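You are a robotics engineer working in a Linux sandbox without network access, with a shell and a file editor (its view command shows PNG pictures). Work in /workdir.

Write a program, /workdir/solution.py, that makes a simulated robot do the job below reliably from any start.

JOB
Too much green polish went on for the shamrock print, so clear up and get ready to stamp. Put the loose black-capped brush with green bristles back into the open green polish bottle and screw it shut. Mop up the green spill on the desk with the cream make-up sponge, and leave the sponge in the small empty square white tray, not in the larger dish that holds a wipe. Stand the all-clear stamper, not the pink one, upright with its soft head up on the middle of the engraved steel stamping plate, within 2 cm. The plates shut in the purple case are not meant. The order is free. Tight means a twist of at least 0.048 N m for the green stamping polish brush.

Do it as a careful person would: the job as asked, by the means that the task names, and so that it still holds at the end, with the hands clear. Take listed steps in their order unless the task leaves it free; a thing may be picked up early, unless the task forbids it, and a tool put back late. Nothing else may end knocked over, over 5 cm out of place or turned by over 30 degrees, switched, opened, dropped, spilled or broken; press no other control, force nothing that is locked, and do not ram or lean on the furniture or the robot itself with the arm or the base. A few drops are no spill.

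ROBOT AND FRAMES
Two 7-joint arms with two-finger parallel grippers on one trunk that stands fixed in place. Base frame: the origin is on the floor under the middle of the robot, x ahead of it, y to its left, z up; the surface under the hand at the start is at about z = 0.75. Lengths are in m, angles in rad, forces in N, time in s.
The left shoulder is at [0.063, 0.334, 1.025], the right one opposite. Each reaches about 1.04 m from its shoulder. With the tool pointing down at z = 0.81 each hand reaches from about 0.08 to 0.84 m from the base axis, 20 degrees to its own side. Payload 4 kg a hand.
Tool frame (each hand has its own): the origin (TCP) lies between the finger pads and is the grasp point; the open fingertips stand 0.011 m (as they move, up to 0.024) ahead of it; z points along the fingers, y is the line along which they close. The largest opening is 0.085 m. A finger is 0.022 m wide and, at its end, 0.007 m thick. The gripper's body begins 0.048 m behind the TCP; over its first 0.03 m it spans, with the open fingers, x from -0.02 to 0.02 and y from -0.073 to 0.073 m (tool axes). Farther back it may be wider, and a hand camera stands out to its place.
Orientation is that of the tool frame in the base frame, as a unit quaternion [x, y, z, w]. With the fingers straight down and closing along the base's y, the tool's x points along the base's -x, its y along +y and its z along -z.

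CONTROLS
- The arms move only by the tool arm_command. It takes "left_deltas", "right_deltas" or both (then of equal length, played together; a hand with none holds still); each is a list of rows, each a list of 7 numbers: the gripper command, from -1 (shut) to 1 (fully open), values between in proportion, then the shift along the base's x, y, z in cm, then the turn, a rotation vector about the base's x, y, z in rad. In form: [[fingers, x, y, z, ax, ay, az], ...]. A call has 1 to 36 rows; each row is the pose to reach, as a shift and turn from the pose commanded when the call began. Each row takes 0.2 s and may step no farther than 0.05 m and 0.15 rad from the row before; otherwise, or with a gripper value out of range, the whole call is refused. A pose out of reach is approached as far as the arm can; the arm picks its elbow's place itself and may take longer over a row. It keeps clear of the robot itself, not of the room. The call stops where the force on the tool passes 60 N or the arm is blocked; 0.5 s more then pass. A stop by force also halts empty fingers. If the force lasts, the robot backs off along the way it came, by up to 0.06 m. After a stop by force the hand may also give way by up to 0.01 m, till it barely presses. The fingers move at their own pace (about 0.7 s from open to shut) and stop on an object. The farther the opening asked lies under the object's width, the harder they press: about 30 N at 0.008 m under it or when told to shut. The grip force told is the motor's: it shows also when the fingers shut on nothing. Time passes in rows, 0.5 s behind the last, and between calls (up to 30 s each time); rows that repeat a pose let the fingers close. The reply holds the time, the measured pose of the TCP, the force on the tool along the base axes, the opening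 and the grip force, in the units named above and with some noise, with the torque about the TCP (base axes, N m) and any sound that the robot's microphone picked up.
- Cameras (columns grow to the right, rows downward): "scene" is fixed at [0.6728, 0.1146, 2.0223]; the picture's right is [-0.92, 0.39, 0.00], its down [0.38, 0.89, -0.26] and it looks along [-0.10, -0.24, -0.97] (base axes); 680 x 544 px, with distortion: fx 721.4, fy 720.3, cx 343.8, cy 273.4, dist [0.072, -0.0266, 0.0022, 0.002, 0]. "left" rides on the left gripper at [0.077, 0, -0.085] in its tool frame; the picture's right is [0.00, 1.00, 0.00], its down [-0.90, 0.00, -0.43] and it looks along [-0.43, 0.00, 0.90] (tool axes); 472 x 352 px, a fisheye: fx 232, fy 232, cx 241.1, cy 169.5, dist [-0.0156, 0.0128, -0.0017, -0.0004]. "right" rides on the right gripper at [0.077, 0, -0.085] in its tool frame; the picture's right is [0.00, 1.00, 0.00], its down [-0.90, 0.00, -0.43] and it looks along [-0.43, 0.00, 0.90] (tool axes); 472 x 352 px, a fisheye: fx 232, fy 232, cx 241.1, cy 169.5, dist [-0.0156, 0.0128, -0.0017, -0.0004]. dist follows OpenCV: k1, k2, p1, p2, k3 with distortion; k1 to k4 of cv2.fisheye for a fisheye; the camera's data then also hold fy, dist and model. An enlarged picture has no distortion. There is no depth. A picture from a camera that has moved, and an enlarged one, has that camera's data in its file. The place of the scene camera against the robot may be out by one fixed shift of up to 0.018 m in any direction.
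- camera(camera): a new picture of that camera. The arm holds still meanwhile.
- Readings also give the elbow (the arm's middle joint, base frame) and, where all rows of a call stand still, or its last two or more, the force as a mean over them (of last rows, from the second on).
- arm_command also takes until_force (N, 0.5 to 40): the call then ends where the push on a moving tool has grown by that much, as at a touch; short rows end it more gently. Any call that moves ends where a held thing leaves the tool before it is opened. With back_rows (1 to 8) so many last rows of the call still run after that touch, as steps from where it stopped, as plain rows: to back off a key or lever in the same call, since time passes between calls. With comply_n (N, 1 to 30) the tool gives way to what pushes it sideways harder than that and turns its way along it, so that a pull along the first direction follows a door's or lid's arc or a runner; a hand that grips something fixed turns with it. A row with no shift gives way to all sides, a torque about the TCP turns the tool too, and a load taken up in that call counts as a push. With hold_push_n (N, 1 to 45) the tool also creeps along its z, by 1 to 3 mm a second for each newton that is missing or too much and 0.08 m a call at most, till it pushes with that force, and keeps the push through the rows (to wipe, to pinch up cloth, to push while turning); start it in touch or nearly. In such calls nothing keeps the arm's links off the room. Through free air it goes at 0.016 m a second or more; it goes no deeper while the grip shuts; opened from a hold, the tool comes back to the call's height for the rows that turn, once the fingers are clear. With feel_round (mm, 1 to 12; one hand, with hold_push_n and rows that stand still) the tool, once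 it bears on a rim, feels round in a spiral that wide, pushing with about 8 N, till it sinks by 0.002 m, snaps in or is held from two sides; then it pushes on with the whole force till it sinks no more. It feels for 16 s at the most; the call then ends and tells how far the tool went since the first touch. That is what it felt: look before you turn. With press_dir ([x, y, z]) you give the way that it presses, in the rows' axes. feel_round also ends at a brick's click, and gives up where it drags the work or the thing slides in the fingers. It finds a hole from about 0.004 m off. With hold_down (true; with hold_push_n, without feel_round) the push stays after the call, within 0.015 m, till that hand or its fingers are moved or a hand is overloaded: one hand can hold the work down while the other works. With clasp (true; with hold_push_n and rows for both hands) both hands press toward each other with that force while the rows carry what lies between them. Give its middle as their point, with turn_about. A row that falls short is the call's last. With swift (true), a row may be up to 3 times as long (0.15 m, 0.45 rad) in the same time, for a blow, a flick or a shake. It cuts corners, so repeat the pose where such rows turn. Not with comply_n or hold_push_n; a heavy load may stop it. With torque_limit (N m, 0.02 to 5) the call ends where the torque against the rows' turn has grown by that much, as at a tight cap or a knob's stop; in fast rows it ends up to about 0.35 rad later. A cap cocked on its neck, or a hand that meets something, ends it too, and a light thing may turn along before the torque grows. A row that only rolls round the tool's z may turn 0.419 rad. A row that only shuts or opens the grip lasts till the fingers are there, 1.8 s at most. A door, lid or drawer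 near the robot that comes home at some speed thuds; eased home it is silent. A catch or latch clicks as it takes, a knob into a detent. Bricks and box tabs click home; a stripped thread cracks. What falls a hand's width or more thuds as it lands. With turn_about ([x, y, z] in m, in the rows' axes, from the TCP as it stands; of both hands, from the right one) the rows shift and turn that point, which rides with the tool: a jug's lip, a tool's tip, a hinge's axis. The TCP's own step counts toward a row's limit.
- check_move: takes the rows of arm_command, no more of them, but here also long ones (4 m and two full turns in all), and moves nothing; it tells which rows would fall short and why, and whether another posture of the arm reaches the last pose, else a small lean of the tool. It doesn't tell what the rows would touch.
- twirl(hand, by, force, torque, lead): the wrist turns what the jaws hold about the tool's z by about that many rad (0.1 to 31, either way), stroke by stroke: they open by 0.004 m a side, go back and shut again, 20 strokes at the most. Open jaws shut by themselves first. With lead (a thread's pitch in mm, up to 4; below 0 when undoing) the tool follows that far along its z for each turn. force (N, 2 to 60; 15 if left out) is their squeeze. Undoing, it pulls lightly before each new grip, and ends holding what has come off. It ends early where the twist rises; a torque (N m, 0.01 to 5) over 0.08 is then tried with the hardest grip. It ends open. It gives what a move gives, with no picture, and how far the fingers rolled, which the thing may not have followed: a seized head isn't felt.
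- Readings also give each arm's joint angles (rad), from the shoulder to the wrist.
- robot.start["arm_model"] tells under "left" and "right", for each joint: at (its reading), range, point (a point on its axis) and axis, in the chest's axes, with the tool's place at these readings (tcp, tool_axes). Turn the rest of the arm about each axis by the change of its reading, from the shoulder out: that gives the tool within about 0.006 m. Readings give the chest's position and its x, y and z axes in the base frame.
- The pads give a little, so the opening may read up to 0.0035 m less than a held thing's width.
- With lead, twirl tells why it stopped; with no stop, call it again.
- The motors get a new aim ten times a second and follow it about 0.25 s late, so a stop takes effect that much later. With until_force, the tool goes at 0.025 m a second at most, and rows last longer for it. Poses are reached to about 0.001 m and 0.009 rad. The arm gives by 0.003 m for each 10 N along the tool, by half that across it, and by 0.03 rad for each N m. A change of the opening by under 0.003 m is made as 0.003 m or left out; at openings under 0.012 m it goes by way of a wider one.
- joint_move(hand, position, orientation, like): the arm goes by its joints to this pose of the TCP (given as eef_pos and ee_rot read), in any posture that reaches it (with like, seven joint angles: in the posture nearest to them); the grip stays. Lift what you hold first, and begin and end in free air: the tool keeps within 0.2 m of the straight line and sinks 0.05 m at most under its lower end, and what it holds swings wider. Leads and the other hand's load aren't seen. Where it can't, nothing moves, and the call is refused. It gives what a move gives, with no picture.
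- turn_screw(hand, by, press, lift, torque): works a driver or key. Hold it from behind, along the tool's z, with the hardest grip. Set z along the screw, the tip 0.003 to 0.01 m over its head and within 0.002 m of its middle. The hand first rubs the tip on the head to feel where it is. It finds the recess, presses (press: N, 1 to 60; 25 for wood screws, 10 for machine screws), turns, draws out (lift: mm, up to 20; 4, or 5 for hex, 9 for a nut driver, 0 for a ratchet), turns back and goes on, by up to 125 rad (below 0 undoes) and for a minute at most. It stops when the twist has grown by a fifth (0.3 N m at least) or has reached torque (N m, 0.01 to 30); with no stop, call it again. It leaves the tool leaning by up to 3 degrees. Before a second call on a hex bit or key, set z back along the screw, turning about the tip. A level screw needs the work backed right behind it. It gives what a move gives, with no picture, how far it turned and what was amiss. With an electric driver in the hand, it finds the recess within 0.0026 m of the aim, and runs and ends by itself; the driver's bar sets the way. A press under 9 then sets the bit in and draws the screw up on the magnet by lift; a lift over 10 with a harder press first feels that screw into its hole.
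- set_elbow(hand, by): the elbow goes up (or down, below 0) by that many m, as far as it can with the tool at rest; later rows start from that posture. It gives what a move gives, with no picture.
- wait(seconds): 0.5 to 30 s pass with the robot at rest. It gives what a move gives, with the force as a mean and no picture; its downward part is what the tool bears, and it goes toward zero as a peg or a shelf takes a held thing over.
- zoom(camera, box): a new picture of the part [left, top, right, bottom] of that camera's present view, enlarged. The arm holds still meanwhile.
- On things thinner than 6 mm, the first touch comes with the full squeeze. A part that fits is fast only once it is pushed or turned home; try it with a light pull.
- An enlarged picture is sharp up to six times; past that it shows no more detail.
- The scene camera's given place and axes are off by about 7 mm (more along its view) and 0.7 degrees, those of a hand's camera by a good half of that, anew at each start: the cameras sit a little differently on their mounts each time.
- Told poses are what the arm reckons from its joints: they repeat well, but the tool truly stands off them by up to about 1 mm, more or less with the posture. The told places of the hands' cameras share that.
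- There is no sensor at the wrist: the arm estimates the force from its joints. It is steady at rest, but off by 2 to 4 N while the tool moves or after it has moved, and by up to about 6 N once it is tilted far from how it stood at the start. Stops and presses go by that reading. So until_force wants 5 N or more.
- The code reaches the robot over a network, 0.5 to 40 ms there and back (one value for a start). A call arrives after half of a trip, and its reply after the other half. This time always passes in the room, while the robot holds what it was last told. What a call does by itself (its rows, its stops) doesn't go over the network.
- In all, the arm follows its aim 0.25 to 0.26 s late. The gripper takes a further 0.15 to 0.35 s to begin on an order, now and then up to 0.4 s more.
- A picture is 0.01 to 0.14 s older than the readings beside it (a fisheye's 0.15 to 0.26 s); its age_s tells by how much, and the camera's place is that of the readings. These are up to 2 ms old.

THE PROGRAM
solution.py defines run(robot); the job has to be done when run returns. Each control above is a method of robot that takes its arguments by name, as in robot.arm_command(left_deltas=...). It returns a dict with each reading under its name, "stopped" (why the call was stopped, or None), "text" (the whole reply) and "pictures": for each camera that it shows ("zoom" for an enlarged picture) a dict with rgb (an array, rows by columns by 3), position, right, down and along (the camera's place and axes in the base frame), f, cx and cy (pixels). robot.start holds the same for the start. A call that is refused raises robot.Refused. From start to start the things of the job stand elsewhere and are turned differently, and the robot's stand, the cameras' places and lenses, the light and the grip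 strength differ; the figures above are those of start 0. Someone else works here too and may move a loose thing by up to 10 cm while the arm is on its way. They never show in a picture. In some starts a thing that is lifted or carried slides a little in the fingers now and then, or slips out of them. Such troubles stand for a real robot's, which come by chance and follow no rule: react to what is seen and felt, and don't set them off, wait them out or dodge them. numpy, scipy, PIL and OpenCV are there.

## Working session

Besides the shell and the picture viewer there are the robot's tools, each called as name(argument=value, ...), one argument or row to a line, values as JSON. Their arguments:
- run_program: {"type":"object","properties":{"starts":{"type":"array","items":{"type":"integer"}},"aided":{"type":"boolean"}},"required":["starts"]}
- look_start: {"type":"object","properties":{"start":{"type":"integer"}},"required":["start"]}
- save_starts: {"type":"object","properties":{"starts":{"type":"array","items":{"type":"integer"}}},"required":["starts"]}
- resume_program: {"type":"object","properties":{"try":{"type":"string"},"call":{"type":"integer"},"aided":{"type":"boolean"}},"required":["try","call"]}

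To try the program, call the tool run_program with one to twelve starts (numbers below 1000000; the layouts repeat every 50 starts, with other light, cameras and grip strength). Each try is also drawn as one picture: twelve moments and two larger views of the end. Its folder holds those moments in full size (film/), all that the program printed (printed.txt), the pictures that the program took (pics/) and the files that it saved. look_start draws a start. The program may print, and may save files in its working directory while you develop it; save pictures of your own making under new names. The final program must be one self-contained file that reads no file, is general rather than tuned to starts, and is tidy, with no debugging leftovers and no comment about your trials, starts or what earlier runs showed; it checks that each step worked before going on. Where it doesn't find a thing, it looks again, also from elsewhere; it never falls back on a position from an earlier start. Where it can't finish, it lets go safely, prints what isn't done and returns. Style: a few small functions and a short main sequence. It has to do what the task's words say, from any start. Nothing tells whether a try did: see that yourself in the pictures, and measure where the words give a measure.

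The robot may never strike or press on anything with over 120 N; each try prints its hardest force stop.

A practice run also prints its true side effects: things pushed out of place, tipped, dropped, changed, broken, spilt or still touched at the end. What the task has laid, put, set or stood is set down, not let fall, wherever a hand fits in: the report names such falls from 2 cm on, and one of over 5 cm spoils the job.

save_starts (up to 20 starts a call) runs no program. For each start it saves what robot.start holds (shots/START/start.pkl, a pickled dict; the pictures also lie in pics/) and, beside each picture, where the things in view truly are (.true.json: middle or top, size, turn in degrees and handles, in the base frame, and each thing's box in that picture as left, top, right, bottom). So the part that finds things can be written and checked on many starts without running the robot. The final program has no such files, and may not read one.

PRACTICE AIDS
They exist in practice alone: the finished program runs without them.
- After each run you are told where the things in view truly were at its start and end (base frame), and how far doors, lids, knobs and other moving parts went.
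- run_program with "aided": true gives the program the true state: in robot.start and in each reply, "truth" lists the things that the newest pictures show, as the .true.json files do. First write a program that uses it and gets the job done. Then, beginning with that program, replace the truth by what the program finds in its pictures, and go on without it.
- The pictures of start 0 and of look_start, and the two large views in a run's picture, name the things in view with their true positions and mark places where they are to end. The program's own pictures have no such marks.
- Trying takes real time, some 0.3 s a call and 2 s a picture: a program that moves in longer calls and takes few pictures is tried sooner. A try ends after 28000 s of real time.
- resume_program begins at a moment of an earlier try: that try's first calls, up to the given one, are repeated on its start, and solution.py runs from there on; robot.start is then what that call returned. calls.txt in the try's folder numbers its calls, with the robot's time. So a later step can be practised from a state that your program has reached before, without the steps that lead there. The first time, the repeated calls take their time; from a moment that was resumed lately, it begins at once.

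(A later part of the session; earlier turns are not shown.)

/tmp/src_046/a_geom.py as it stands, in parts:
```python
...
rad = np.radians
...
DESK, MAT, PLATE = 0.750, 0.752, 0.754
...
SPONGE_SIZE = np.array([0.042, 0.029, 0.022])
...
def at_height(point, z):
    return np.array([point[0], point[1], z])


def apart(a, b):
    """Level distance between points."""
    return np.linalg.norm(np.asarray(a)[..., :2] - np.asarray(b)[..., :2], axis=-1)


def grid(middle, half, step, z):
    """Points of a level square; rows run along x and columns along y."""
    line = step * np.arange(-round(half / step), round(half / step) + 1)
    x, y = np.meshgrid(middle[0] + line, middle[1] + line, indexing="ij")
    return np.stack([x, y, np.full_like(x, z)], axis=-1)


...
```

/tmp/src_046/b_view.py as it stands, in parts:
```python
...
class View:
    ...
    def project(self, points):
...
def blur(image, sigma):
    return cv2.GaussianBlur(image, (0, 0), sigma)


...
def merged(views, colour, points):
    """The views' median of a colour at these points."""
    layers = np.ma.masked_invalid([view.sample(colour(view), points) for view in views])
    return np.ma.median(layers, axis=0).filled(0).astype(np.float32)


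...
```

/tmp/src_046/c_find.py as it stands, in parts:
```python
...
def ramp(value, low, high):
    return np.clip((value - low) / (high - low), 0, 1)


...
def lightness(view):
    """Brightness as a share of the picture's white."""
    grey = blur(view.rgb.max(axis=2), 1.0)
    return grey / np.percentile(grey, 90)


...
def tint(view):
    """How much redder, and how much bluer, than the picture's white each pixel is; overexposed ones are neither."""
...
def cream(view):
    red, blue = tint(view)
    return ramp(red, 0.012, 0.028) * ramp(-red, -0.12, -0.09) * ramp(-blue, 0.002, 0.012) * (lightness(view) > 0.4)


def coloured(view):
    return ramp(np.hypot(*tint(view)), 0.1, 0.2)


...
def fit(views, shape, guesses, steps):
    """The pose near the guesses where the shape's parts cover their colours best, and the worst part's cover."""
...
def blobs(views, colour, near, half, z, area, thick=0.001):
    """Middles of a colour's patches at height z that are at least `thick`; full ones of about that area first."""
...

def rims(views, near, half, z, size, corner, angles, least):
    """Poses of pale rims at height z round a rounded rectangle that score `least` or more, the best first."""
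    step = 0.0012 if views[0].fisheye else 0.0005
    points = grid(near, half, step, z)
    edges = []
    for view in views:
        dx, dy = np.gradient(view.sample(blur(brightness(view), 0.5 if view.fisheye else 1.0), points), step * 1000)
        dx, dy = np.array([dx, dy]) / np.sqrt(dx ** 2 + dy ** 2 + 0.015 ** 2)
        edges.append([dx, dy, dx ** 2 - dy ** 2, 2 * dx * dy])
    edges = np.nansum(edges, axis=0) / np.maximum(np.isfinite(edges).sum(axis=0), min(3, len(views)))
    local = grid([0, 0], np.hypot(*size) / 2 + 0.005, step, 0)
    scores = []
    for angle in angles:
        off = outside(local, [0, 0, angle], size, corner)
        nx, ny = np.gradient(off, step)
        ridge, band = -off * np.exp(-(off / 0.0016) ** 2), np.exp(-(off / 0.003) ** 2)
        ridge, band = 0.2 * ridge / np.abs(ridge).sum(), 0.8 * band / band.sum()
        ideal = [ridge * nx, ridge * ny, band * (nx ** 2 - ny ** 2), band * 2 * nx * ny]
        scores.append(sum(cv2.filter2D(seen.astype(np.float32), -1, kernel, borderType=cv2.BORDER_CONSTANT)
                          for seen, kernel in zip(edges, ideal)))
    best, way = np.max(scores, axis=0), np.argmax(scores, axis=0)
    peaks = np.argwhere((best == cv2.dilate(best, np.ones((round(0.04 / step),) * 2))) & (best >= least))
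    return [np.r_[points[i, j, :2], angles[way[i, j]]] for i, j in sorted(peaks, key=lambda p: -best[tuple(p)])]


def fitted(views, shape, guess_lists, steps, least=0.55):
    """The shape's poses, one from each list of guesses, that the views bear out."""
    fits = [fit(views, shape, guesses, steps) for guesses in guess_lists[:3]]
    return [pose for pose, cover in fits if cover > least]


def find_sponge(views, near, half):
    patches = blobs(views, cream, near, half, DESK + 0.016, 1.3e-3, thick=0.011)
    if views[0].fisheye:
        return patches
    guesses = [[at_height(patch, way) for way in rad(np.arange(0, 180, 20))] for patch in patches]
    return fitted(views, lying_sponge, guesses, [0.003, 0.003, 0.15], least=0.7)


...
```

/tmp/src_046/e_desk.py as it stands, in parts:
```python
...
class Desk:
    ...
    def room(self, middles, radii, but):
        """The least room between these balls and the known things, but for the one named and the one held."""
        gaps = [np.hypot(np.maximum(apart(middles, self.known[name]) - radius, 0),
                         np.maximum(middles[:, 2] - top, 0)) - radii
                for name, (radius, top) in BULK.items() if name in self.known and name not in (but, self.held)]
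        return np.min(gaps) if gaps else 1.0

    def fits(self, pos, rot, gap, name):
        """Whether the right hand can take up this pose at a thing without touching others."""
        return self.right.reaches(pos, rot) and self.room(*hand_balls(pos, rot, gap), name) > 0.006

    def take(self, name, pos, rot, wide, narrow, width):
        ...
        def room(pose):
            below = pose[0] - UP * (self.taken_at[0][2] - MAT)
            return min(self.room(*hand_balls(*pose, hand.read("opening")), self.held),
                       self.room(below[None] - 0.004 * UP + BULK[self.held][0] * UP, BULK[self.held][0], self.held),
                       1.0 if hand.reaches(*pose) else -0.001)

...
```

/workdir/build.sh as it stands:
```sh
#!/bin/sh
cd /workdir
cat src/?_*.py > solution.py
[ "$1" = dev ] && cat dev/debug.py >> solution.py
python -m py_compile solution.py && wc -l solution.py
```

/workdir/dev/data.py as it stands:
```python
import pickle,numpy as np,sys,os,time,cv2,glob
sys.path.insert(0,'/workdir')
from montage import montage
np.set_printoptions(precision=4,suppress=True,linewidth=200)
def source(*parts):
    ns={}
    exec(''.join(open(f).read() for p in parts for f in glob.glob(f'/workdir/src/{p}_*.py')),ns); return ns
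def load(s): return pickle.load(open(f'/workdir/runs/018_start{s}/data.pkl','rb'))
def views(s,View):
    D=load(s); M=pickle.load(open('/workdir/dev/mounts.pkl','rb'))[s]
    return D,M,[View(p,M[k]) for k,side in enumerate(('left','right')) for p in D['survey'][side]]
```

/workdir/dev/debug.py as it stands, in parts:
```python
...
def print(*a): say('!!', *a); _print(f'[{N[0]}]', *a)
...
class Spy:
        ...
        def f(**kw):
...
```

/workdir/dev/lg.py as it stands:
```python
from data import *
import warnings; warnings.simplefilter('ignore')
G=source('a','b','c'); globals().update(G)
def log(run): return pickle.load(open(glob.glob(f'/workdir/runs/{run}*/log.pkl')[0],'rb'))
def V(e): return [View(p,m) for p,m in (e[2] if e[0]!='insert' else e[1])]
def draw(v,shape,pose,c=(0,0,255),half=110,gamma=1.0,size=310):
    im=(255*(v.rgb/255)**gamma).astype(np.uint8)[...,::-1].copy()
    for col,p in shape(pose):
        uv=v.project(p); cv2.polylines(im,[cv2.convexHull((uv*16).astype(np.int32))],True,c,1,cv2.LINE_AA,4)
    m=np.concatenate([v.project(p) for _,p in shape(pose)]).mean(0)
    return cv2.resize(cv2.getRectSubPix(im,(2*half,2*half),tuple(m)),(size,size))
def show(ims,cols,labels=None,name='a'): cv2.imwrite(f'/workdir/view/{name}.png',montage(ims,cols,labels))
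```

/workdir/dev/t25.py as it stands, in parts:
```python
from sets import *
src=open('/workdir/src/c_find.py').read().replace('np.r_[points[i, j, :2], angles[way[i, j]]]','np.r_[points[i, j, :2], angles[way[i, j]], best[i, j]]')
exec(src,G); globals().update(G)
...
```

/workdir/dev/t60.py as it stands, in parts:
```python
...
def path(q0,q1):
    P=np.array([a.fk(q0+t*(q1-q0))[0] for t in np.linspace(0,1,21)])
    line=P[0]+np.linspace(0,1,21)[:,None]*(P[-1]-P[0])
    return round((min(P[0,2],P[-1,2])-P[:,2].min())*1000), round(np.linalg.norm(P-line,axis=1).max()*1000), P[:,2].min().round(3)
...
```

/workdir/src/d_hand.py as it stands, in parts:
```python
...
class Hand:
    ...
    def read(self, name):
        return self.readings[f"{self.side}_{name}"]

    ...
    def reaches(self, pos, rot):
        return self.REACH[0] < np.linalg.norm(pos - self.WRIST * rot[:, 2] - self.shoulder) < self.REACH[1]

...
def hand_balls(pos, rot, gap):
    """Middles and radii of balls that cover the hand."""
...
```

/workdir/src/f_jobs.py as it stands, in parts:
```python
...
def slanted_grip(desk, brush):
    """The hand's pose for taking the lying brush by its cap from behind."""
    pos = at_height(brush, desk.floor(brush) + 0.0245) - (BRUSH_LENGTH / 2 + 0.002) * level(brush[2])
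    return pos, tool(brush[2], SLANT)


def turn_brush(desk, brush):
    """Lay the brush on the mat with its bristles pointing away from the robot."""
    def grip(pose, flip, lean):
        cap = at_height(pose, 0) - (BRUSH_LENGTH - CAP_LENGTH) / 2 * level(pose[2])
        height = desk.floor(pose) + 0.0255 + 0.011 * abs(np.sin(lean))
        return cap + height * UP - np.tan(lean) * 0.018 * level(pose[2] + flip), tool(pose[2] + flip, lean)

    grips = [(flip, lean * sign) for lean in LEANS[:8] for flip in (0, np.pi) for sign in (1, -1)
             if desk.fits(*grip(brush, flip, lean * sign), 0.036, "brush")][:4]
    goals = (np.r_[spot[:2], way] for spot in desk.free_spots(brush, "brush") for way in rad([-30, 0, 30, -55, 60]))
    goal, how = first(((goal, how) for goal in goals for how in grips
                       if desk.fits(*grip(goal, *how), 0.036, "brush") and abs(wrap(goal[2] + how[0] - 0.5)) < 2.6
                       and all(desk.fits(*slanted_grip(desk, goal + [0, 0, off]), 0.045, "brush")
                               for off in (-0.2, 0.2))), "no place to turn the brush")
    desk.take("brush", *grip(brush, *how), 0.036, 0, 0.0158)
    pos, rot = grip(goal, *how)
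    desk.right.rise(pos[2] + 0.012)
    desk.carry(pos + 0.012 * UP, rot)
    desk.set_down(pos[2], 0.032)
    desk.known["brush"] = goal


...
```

```bash
cd /workdir/dev; cat t53.py; cat > t61.py <<'E'
from lg import *
L=[e for e in log('049_start2426') if e[0]=='find' and e[1]=='sponge']
ims=[];lab=[]
for e in L[:4]:
    vs=V(e)
    pat=blobs(vs, cream, e[3], e[4], DESK + 0.016, 1.3e-3, thick=0.011)
    fits=[fit(vs,lying_sponge,[at_height(p, way) for way in rad(np.arange(0, 180, 20))],[0.003,0.003,0.15]) for p in pat]
    print(e[-1],fits)
    for v in vs:
        ims.append(cv2.resize(v.rgb.astype(np.uint8)[...,::-1],(310,310))); lab.append(str(e[-1]))
        ims.append(cv2.resize(cv2.cvtColor((cream(v)*255).astype(np.uint8),cv2.COLOR_GRAY2BGR),(310,310))); lab.append('')
        c=v.project(np.array([0.46,0.14,0.772])).astype(int); r,b=tint(v)
        print('  ',v.rgb[c[1]-10:c[1]+10,c[0]-10:c[0]+10].mean((0,1)), r[c[1]-10:c[1]+10,c[0]-10:c[0]+10].mean(), b[c[1]-10:c[1]+10,c[0]-10:c[0]+10].mean(), v.rgb[:40,:40].mean((0,1)))
show(ims,4,lab)
E
python t61.py
```

```text
from lg import *
from multiprocessing import Pool
import collections
OLD={}; exec(open('/workdir/src/a_geom.py').read()+open('/workdir/src/b_view.py').read()+open('/tmp/c_old.py').read(),OLD)
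E=pickle.load(open('/tmp/sponge.pkl','rb'))
def one(i):
    r,e=E[i]; vs=V(e)
    if e[0]=='find':
        T=e[6]['sponge']['centre']
        return [round(float(apart(o[0],T))*1000,1) if o else None for o in (OLD['find_sponge'](vs,e[3],e[4]),find_sponge(vs,e[3],e[4]))]
    if e[4]==0.055:
        pts=grid(e[3],0.05,0.0005,DESK)
        return [int((cv2.morphologyEx((vs[0].sample(f(vs[0]),pts)>0.5).astype(np.uint8),cv2.MORPH_OPEN,np.ones((2,2)))>0).sum()/4) for f in (OLD['green_film'],green_film)]+[round(float((vs[0].rgb.max(2)>=253).mean()),2)]
with Pool(4) as p: R=p.map(one,range(len(E)))
F=[(r,e[-1],x) for (r,e),x in zip(E,R) if e[0]=='find']
print('differ',[(r[9:],n,x) for r,n,x in F if None in x or abs(x[0]-x[1])>1.2])
print(np.percentile([x for _,_,x in F if None not in x],[50,90,100],axis=0))
M=[(r,e[-1],x) for (r,e),x in zip(E,R) if e[0]=='mop' and x]
print(len(M),'mop differ',[(r[9:],n,x) for r,n,x in M if abs(x[0]-x[1])>0.15*max(x[:2])+2 or (x[0]==0)!=(x[1]==0) or x[2]>0.1])
104 [(array([0.4594, 0.1393, 1.9191]), np.float32(0.19509794))]
   [241.2475 229.135  211.57  ] 0.029205794 -0.030002814 [244.6669 239.1319 227.7869]
   [254.3175 251.745  233.6525] -0.017121727 -0.013036576 [254.3819 254.3425 254.3575]
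108 []
   [254.2    254.0725 235.615 ] -0.028936923 -0.012818385 [254.3675 254.3619 251.3544]
   [254.37   244.2625 225.9275] 0.013881746 -0.017642632 [254.2725 254.0431 242.6069]
113 [(array([0.459 , 0.1385, 1.9218]), np.float32(0.7271312))]
   [254.0125 241.735  222.6375] 0.025594797 -0.021831686 [235.3875 228.7444 215.7637]
   [195.3725 183.0025 168.14  ] 0.034556363 -0.03076182 [204.265  198.2681 187.4681]
117 [(array([0.4638, 0.144 , 2.8236]), np.float32(0.034757383))]
   [254.335  254.0175 235.1075] -0.027604489 -0.012676306 [254.3275 254.2744 253.2762]
   [248.805  234.9225 216.3875] 0.02932287 -0.019688703 [254.3431 254.3112 254.3219]
```

View /workdir/view/a.png

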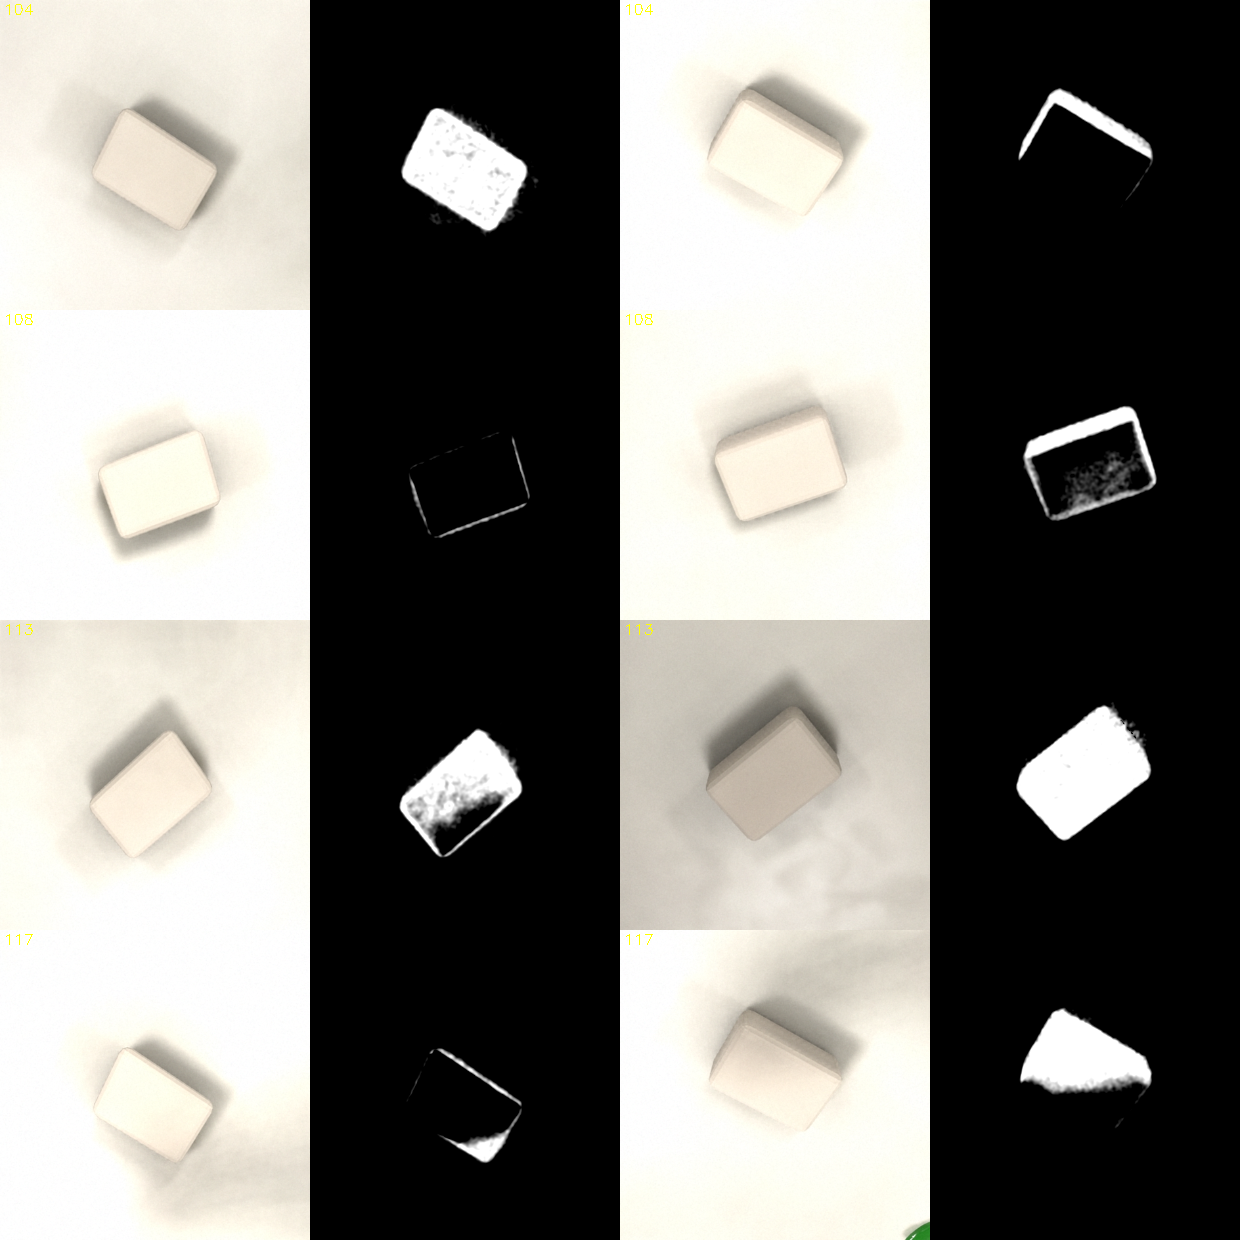

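```bash
cd /workdir/dev; cat > t62.py <<'E'
from lg import *
from multiprocessing import Pool
import os
runs=[d.split('/')[-1] for d in sorted(glob.glob('/workdir/runs/04[03569]_*'))+glob.glob('/workdir/runs/039_*') if os.path.exists(d+'/log.pkl')]
def cream2(view):
    red, blue = tint(view)
    warm = np.maximum(ramp(red, 0.012, 0.028) * ramp(-red, -0.12, -0.09), blur(view.rgb[..., 0], 2.0) > 252)
    return warm * ramp(-blue, 0.002, 0.012) * (lightness(view) > 0.4)
def one(r):
    out=[]
    for e in log(r):
        if e[0] not in('find','survey') or 'sponge' not in e[6]: continue
        T=e[6]['sponge']['centre']; vs=V(e)
        d=lambda o:round(float(apart(o[0],T))*1000,1) if len(o) else None
        if e[1]=='sponge':
            G['cream']=cream; a=G['find_sponge'](vs,e[3],e[4]); G['cream']=cream2; b=G['find_sponge'](vs,e[3],e[4])
            sc=None
            if e[0]=='find':
                for least in np.arange(0.7,0.2,-0.05):
                    c=rims(vs,e[3],e[4],DESK+0.022,SPONGE_SIZE[:2]-0.001,0.003,rad(np.arange(0,180,6)),least) if least>0.69 or 1 else []
                    if c: sc=(round(least,2),d(c)); break
            out.append((r,e[0],e[-1],d(a),d(b),len(a),len(b),sc,round(float(max((v.rgb[...,0]>252).mean() for v in vs)),2)))
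    return out
with Pool(4) as p: R=sum(p.map(one,runs[::1]),[])
pickle.dump(R,open('/tmp/t62.pkl','wb'))
for x in R:
    if x[3] is None or x[4] is None or abs(x[3]-x[4])>1 or x[5]!=x[6] and x[1]=='find': print(x)
F=[x for x in R if x[1]=='find']
print(len(F),sum(x[3] is None for x in F),sum(x[4] is None for x in F))
import collections; print(collections.Counter((x[7][0] if x[7] else None, x[7] and x[7][1]<4) for x in F))
E
nproc; time timeout 570 python t62.py
```

```text
2
real	9m30.034s
user	0m0.871s
sys	0m0.182s
```

```bash
cd /workdir/dev; pkill -f t62.py; cat > t62.py <<'E'
import os; os.environ['OMP_NUM_THREADS']='1'; os.environ['OPENBLAS_NUM_THREADS']='1'
from lg import *
cv2.setNumThreads(1)
runs=['049_start2426','043_start1151','046_start11','049_start2270','049_start2003','049_start2165']
def cream2(view):
    red, blue = tint(view)
    warm = np.maximum(ramp(red, 0.012, 0.028) * ramp(-red, -0.12, -0.09), blur(view.rgb[..., 0], 2.0) > 252)
    return warm * ramp(-blue, 0.002, 0.012) * (lightness(view) > 0.4)
cream1=cream
for r in runs:
    n=0
    for e in log(r):
        if e[0] not in('find','survey') or e[1]!='sponge': continue
        n+=1
        if n>12: break
        T=e[6]['sponge']['centre']; vs=V(e)
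        d=lambda o:[round(float(apart(p,T))*1000,1) for p in o[:3]]
        G['cream']=cream1; a=G['find_sponge'](vs,e[3],e[4]); G['cream']=cream2; b=G['find_sponge'](vs,e[3],e[4])
        c=[d(rims(vs,e[3],e[4],DESK+0.022,SPONGE_SIZE[:2]-0.001,0.003,rad(np.arange(0,180,6)),l)) for l in (0.3,0.45)] if e[0]=='find' else ''
        print(r,e[0],e[-1],d(a),d(b),c,round(float(max((v.rgb[...,0]>252).mean() for v in vs)),2),flush=True)
E
time timeout 500 python t62.py
```

```text
049_start2426 survey 99 [1.8, 355.4, 564.2] [1.8, 355.4, 564.2]  0.24
049_start2426 find 104 [] [1.1] [[1.4], []] 0.83
049_start2426 find 108 [] [] [[0.9], []] 0.84
049_start2426 find 113 [1.7] [1.7] [[1.9], []] 0.45
049_start2426 find 117 [] [] [[0.5], []] 0.72
049_start2426 find 121 [] [0.5] [[2.6], []] 0.78
049_start2426 find 126 [1.4] [1.4] [[2.4], []] 0.21
049_start2426 find 191 [2.9] [2.9] [[1.7], []] 0.34
049_start2426 find 353 [2.8] [2.8] [[1.4], []] 0.35
043_start1151 survey 99 [3.0, 704.2] [3.0, 704.2]  0.38
043_start1151 find 104 [] [] [[1.9], []] 0.49
043_start1151 find 109 [] [] [[], []] 0.0
043_start1151 survey 159 [3.8, 703.0] [3.8, 703.0]  0.35
043_start1151 find 164 [2.7] [2.7] [[2.0], []] 0.37
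043_start1151 find 169 [] [] [[], []] 0.0
043_start1151 survey 177 [3.8, 703.0] [3.8, 703.0]  0.35
043_start1151 find 182 [2.8] [2.8] [[2.3], []] 0.15
043_start1151 find 187 [] [] [[], []] 0.0
043_start1151 survey 237 [2.9, 703.5] [2.9, 703.5]  0.31
043_start1151 find 242 [2.4] [2.4] [[2.0], []] 0.02
043_start1151 find 247 [] [] [[], []] 0.0
046_start11 survey 99 [2.1, 602.1, 545.7] [2.1, 602.1, 545.7]  0.4
046_start11 find 104 [] [] [[0.8], []] 0.91
046_start11 find 108 [1.6] [1.6] [[1.2], []] 0.4
046_start11 find 112 [0.8] [0.8] [[1.1], []] 0.12
046_start11 find 173 [2.2] [2.2] [[1.3], []] 0.02
046_start11 find 333 [2.2] [2.2] [[1.3], []] 0.04
049_start2270 survey 99 [3.9, 694.9, 551.5] [3.9, 694.9, 551.5]  0.21
049_start2270 find 104 [1.1] [1.1] [[1.7], []] 0.0
049_start2270 find 108 [2.6] [2.6] [[2.4], []] 0.12
049_start2270 find 163 [3.9] [3.9] [[10.5], []] 0.42
049_start2270 find 326 [3.9] [3.9] [[10.4], []] 0.08
049_start2003 survey 99 [2.7, 543.0, 655.7] [2.7, 543.0, 655.7]  0.05
049_start2003 find 104 [1.6] [1.6] [[2.4], []] 0.0
049_start2003 find 108 [1.2] [1.2] [[1.8], []] 0.13
049_start2003 find 128 [1.5] [1.5] [[2.5], []] 0.04
049_start2003 find 189 [0.3] [0.3] [[0.7], []] 0.0
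049_start2003 find 350 [0.2] [0.2] [[0.9], []] 0.0
049_start2165 survey 99 [1.4, 544.0, 625.5] [1.4, 544.0, 625.5]  0.01
049_start2165 find 104 [1.8] [1.8] [[1.9], []] 0.0
049_start2165 find 108 [1.2] [1.2] [[0.9], []] 0.0
049_start2165 find 163 [2.7] [2.7] [[1.4], []] 0.0
049_start2165 find 325 [2.4] [2.4] [[1.5], []] 0.0
real	3m48.214s
user	3m27.994s
sys	0m19.390s
```

```bash
cd /workdir; python - <<'E'
def sub(path, a, b):
    s = open(path).read(); assert s.count(a) == 1, (path, a); open(path, 'w').write(s.replace(a, b))
sub('src/c_find.py', '''def coloured(view):''', '''def glare(view):
    return ramp(view.rgb[..., 0], 251, 253)


def coloured(view):''')
sub('src/c_find.py', '''def find_sponge(views, near, half):
''', '''def find_sponge(views, near, half):
    """By its colour or, where glare washes that out, by the outline of its top."""
''')
sub('src/c_find.py', '''    return fitted(views, lying_sponge, guesses, [0.003, 0.003, 0.15], least=0.7)
''', '''    top, angles = DESK + SPONGE_SIZE[2], rad(np.arange(0, 180, 6))
    return (fitted(views, lying_sponge, guesses, [0.003, 0.003, 0.15], least=0.7)
            or [pose for pose in rims(views, near, half, top, SPONGE_SIZE[:2] - 0.001, 0.003, angles, 0.3)
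                if merged(views, glare, grid(pose, 0.01, 0.002, top)).mean() > 0.25])
''')
sub('src/e_desk.py', '''    def fits(self, pos, rot, gap, name):
        """Whether the right hand can take up this pose at a thing without touching others."""
        return self.right.reaches(pos, rot) and self.room(*hand_balls(pos, rot, gap), name) > 0.006
''', '''    def fits(self, pos, rot, gap, name, margin=0.006):
        """Whether the right hand can take up this pose at a thing without touching others."""
        return self.right.reaches(pos, rot) and self.room(*hand_balls(pos, rot, gap), name) > margin
''')
sub('src/f_jobs.py', '''                       and all(desk.fits(*slanted_grip(desk, goal + [0, 0, off]), 0.045, "brush")
                               for off in (-0.2, 0.2))), "no place to turn the brush")''', '''                       and all(desk.fits(*slanted_grip(desk, goal + [0, 0, off]), 0.036, "brush", margin=0.012)
                               for off in (0, -0.15, 0.15))), "no place to turn the brush")''')
E
cd dev; cat > t63.py <<'E'
import os; os.environ['OMP_NUM_THREADS']='1'; os.environ['OPENBLAS_NUM_THREADS']='1'
from lg import *
cv2.setNumThreads(1)
runs=['049_start2426','043_start1151','046_start11','049_start2270']
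for r in runs:
    seen={}
    for e in log(r):
        if e[0]!='find': continue
        seen[e[1]]=seen.get(e[1],0)+1
        if seen[e[1]]>(7 if e[1]=='sponge' else 3 if e[1]=='tray' else 1): continue
        T=e[6]['sponge']; vs=V(e)
        b=find_sponge(vs,e[3],0.075)
        top=DESK+0.022
        c=rims(vs,e[3],0.075,top,SPONGE_SIZE[:2]-0.001,0.003,rad(np.arange(0,180,6)),0.24) if e[1]!='sponge' else []
        print(r,e[1],e[-1],[(round(float(apart(p,T['centre']))*1000,1),round(float((np.degrees(p[2])-T.get('yaw',0))%180))) for p in b],len(c),round(float(max((v.rgb[...,0]>252).mean() for v in vs)),2),flush=True)
E
time timeout 500 python t63.py
```

```text
049_start2426 plate 59 [] 4 0.11
049_start2426 stamper 68 [] 1 0.09
049_start2426 bottle 77 [] 2 0.08
049_start2426 brush 86 [] 2 0.07
049_start2426 tray 95 [] 0 0.8
049_start2426 tray 99 [] 1 0.31
049_start2426 sponge 104 [(1.4, 108)] 0 0.83
049_start2426 sponge 108 [(0.9, 108)] 0 0.84
049_start2426 sponge 113 [(1.7, 110)] 0 0.45
049_start2426 sponge 117 [(0.5, 108)] 0 0.72
049_start2426 sponge 121 [(2.6, 108)] 0 0.78
049_start2426 sponge 126 [(1.4, 110)] 0 0.21
049_start2426 tray 187 [(2.8, 67)] 1 0.1
049_start2426 sponge 191 [(2.9, 67)] 0 0.34
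043_start1151 plate 59 [] 4 0.06
043_start1151 stamper 68 [] 3 0.07
043_start1151 bottle 77 [] 0 0.2
043_start1151 brush 86 [] 4 0.06
043_start1151 tray 95 [(571.4, 168)] 2 0.14
043_start1151 tray 99 [(570.8, 168)] 2 0.15
043_start1151 sponge 104 [] 0 0.49
043_start1151 sponge 109 [] 0 0.0
043_start1151 sponge 164 [(2.7, 109)] 0 0.37
043_start1151 sponge 169 [] 0 0.0
043_start1151 tray 177 [] 1 0.26
043_start1151 sponge 182 [(2.8, 109)] 0 0.15
043_start1151 sponge 187 [] 0 0.0
043_start1151 sponge 242 [(2.4, 109)] 0 0.02
046_start11 plate 59 [] 3 0.04
046_start11 stamper 68 [] 0 0.37
046_start11 bottle 77 [] 1 0.09
046_start11 brush 86 [] 3 0.0
046_start11 tray 95 [] 1 0.01
046_start11 tray 99 [(375.6, 114)] 1 0.07
046_start11 sponge 104 [(0.8, 108)] 0 0.91
046_start11 sponge 108 [(1.6, 110)] 0 0.4
046_start11 sponge 112 [(0.8, 110)] 0 0.12
046_start11 tray 169 [(2.3, 23)] 1 0.0
046_start11 sponge 173 [(2.2, 23)] 0 0.02
046_start11 sponge 333 [(2.2, 23)] 0 0.04
049_start2270 plate 59 [] 4 0.0
049_start2270 stamper 68 [] 1 0.04
049_start2270 bottle 77 [] 1 0.06
049_start2270 brush 86 [(369.9, 142)] 2 0.01
049_start2270 tray 95 [] 1 0.62
049_start2270 tray 99 [] 1 0.38
049_start2270 sponge 104 [(1.1, 109)] 0 0.0
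049_start2270 sponge 108 [(2.6, 109)] 0 0.12
049_start2270 tray 159 [(3.7, 43)] 1 0.12
049_start2270 sponge 163 [(3.9, 43)] 0 0.42
049_start2270 sponge 326 [(3.9, 43)] 0 0.08
real	1m52.969s
user	1m50.066s
sys	0m1.530s
```

```bash
cd /workdir/dev; cat > t64.py <<'E'
import os; os.environ['OMP_NUM_THREADS']='1'; os.environ['OPENBLAS_NUM_THREADS']='1'
from lg import *
cv2.setNumThreads(1)
import inspect
src=open('/workdir/src/c_find.py').read()
s=src[src.index('def rims'):src.index('def fitted')].replace('def rims','def rims2').replace('angles[way[i, j]]]','angles[way[i, j]], best[i, j]]')
exec(s,G); rims2=G['rims2']
ims=[];lab=[]
for r,ns in (('043_start1151',(95,99,104)),('046_start11',(99,104)),('049_start2270',(86,)),('049_start2426',(104,108,117,121))):
    for e in log(r):
        if e[0]!='find' or e[-1] not in ns: continue
        vs=V(e); top=DESK+0.022
        pat=blobs(vs, cream, e[3], 0.075, DESK + 0.016, 1.3e-3, thick=0.011)
        fits=[fit(vs,lying_sponge,[at_height(p, way) for way in rad(np.arange(0, 180, 20))],[0.003,0.003,0.15]) for p in pat]
        c=rims2(vs,e[3],0.075,top,SPONGE_SIZE[:2]-0.001,0.003,rad(np.arange(0,180,6)),0.27)
        print(r,e[1],e[-1],[round(float(f[1]),2) for f in fits],[(round(p[3],2),round(float(merged(vs, glare, grid(p, 0.01, 0.002, top)).mean()),2)) for p in c],flush=True)
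        b=find_sponge(vs,e[3],0.075)
        if b and e[1]!='sponge':
            for v in vs: ims.append(draw(v,lying_sponge,b[0],half=200)); lab.append(f'{r[9:]} {e[-1]}')
show(ims,4,lab)
E
time timeout 500 python t64.py
```

```text
043_start1151 tray 95 [] [(np.float64(0.31), 0.45), (np.float64(0.27), 0.34)]
043_start1151 tray 99 [] [(np.float64(0.3), 0.44), (np.float64(0.27), 0.23)]
043_start1151 sponge 104 [0.58] [(np.float64(0.4), 0.02)]
046_start11 tray 99 [] [(np.float64(0.32), 0.5)]
046_start11 sponge 104 [0.17] [(np.float64(0.37), 0.5)]
049_start2270 brush 86 [0.57, 0.7] [(np.float64(0.37), 0.0), (np.float64(0.37), 0.0)]
049_start2426 sponge 104 [0.2] [(np.float64(0.37), 0.46)]
049_start2426 sponge 108 [] [(np.float64(0.4), 0.96)]
049_start2426 sponge 117 [0.03] [(np.float64(0.32), 0.69)]
049_start2426 sponge 121 [0.55] [(np.float64(0.37), 0.49)]
real	0m39.948s
user	0m38.149s
sys	0m0.899s
```

View /workdir/view/a.png

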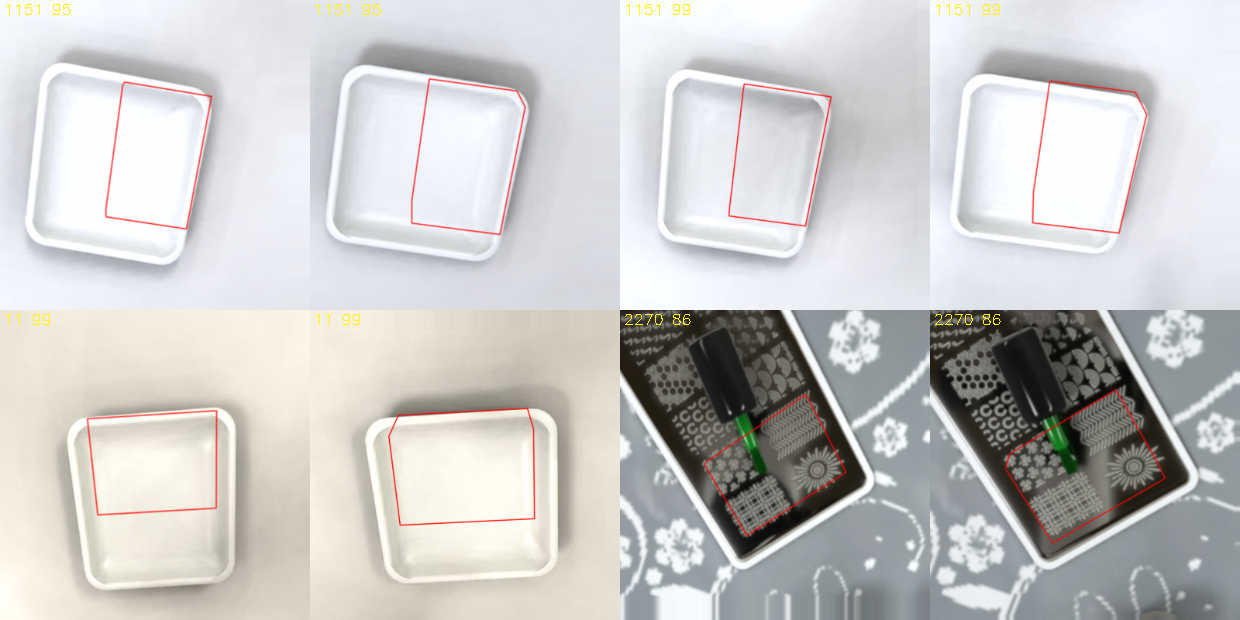

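```bash
cd /workdir; sed -i 's/SPONGE_SIZE\[:2\] - 0.001, 0.003, angles, 0.3)/SPONGE_SIZE[:2] - 0.001, 0.003, angles, 0.35)/' src/c_find.py; grep -n "angles, 0.35" src/c_find.py; awk 'length>120' src/*.py; ./build.sh dev
```

```text
209:            or [pose for pose in rims(views, near, half, top, SPONGE_SIZE[:2] - 0.001, 0.003, angles, 0.35)
1212 solution.py
```

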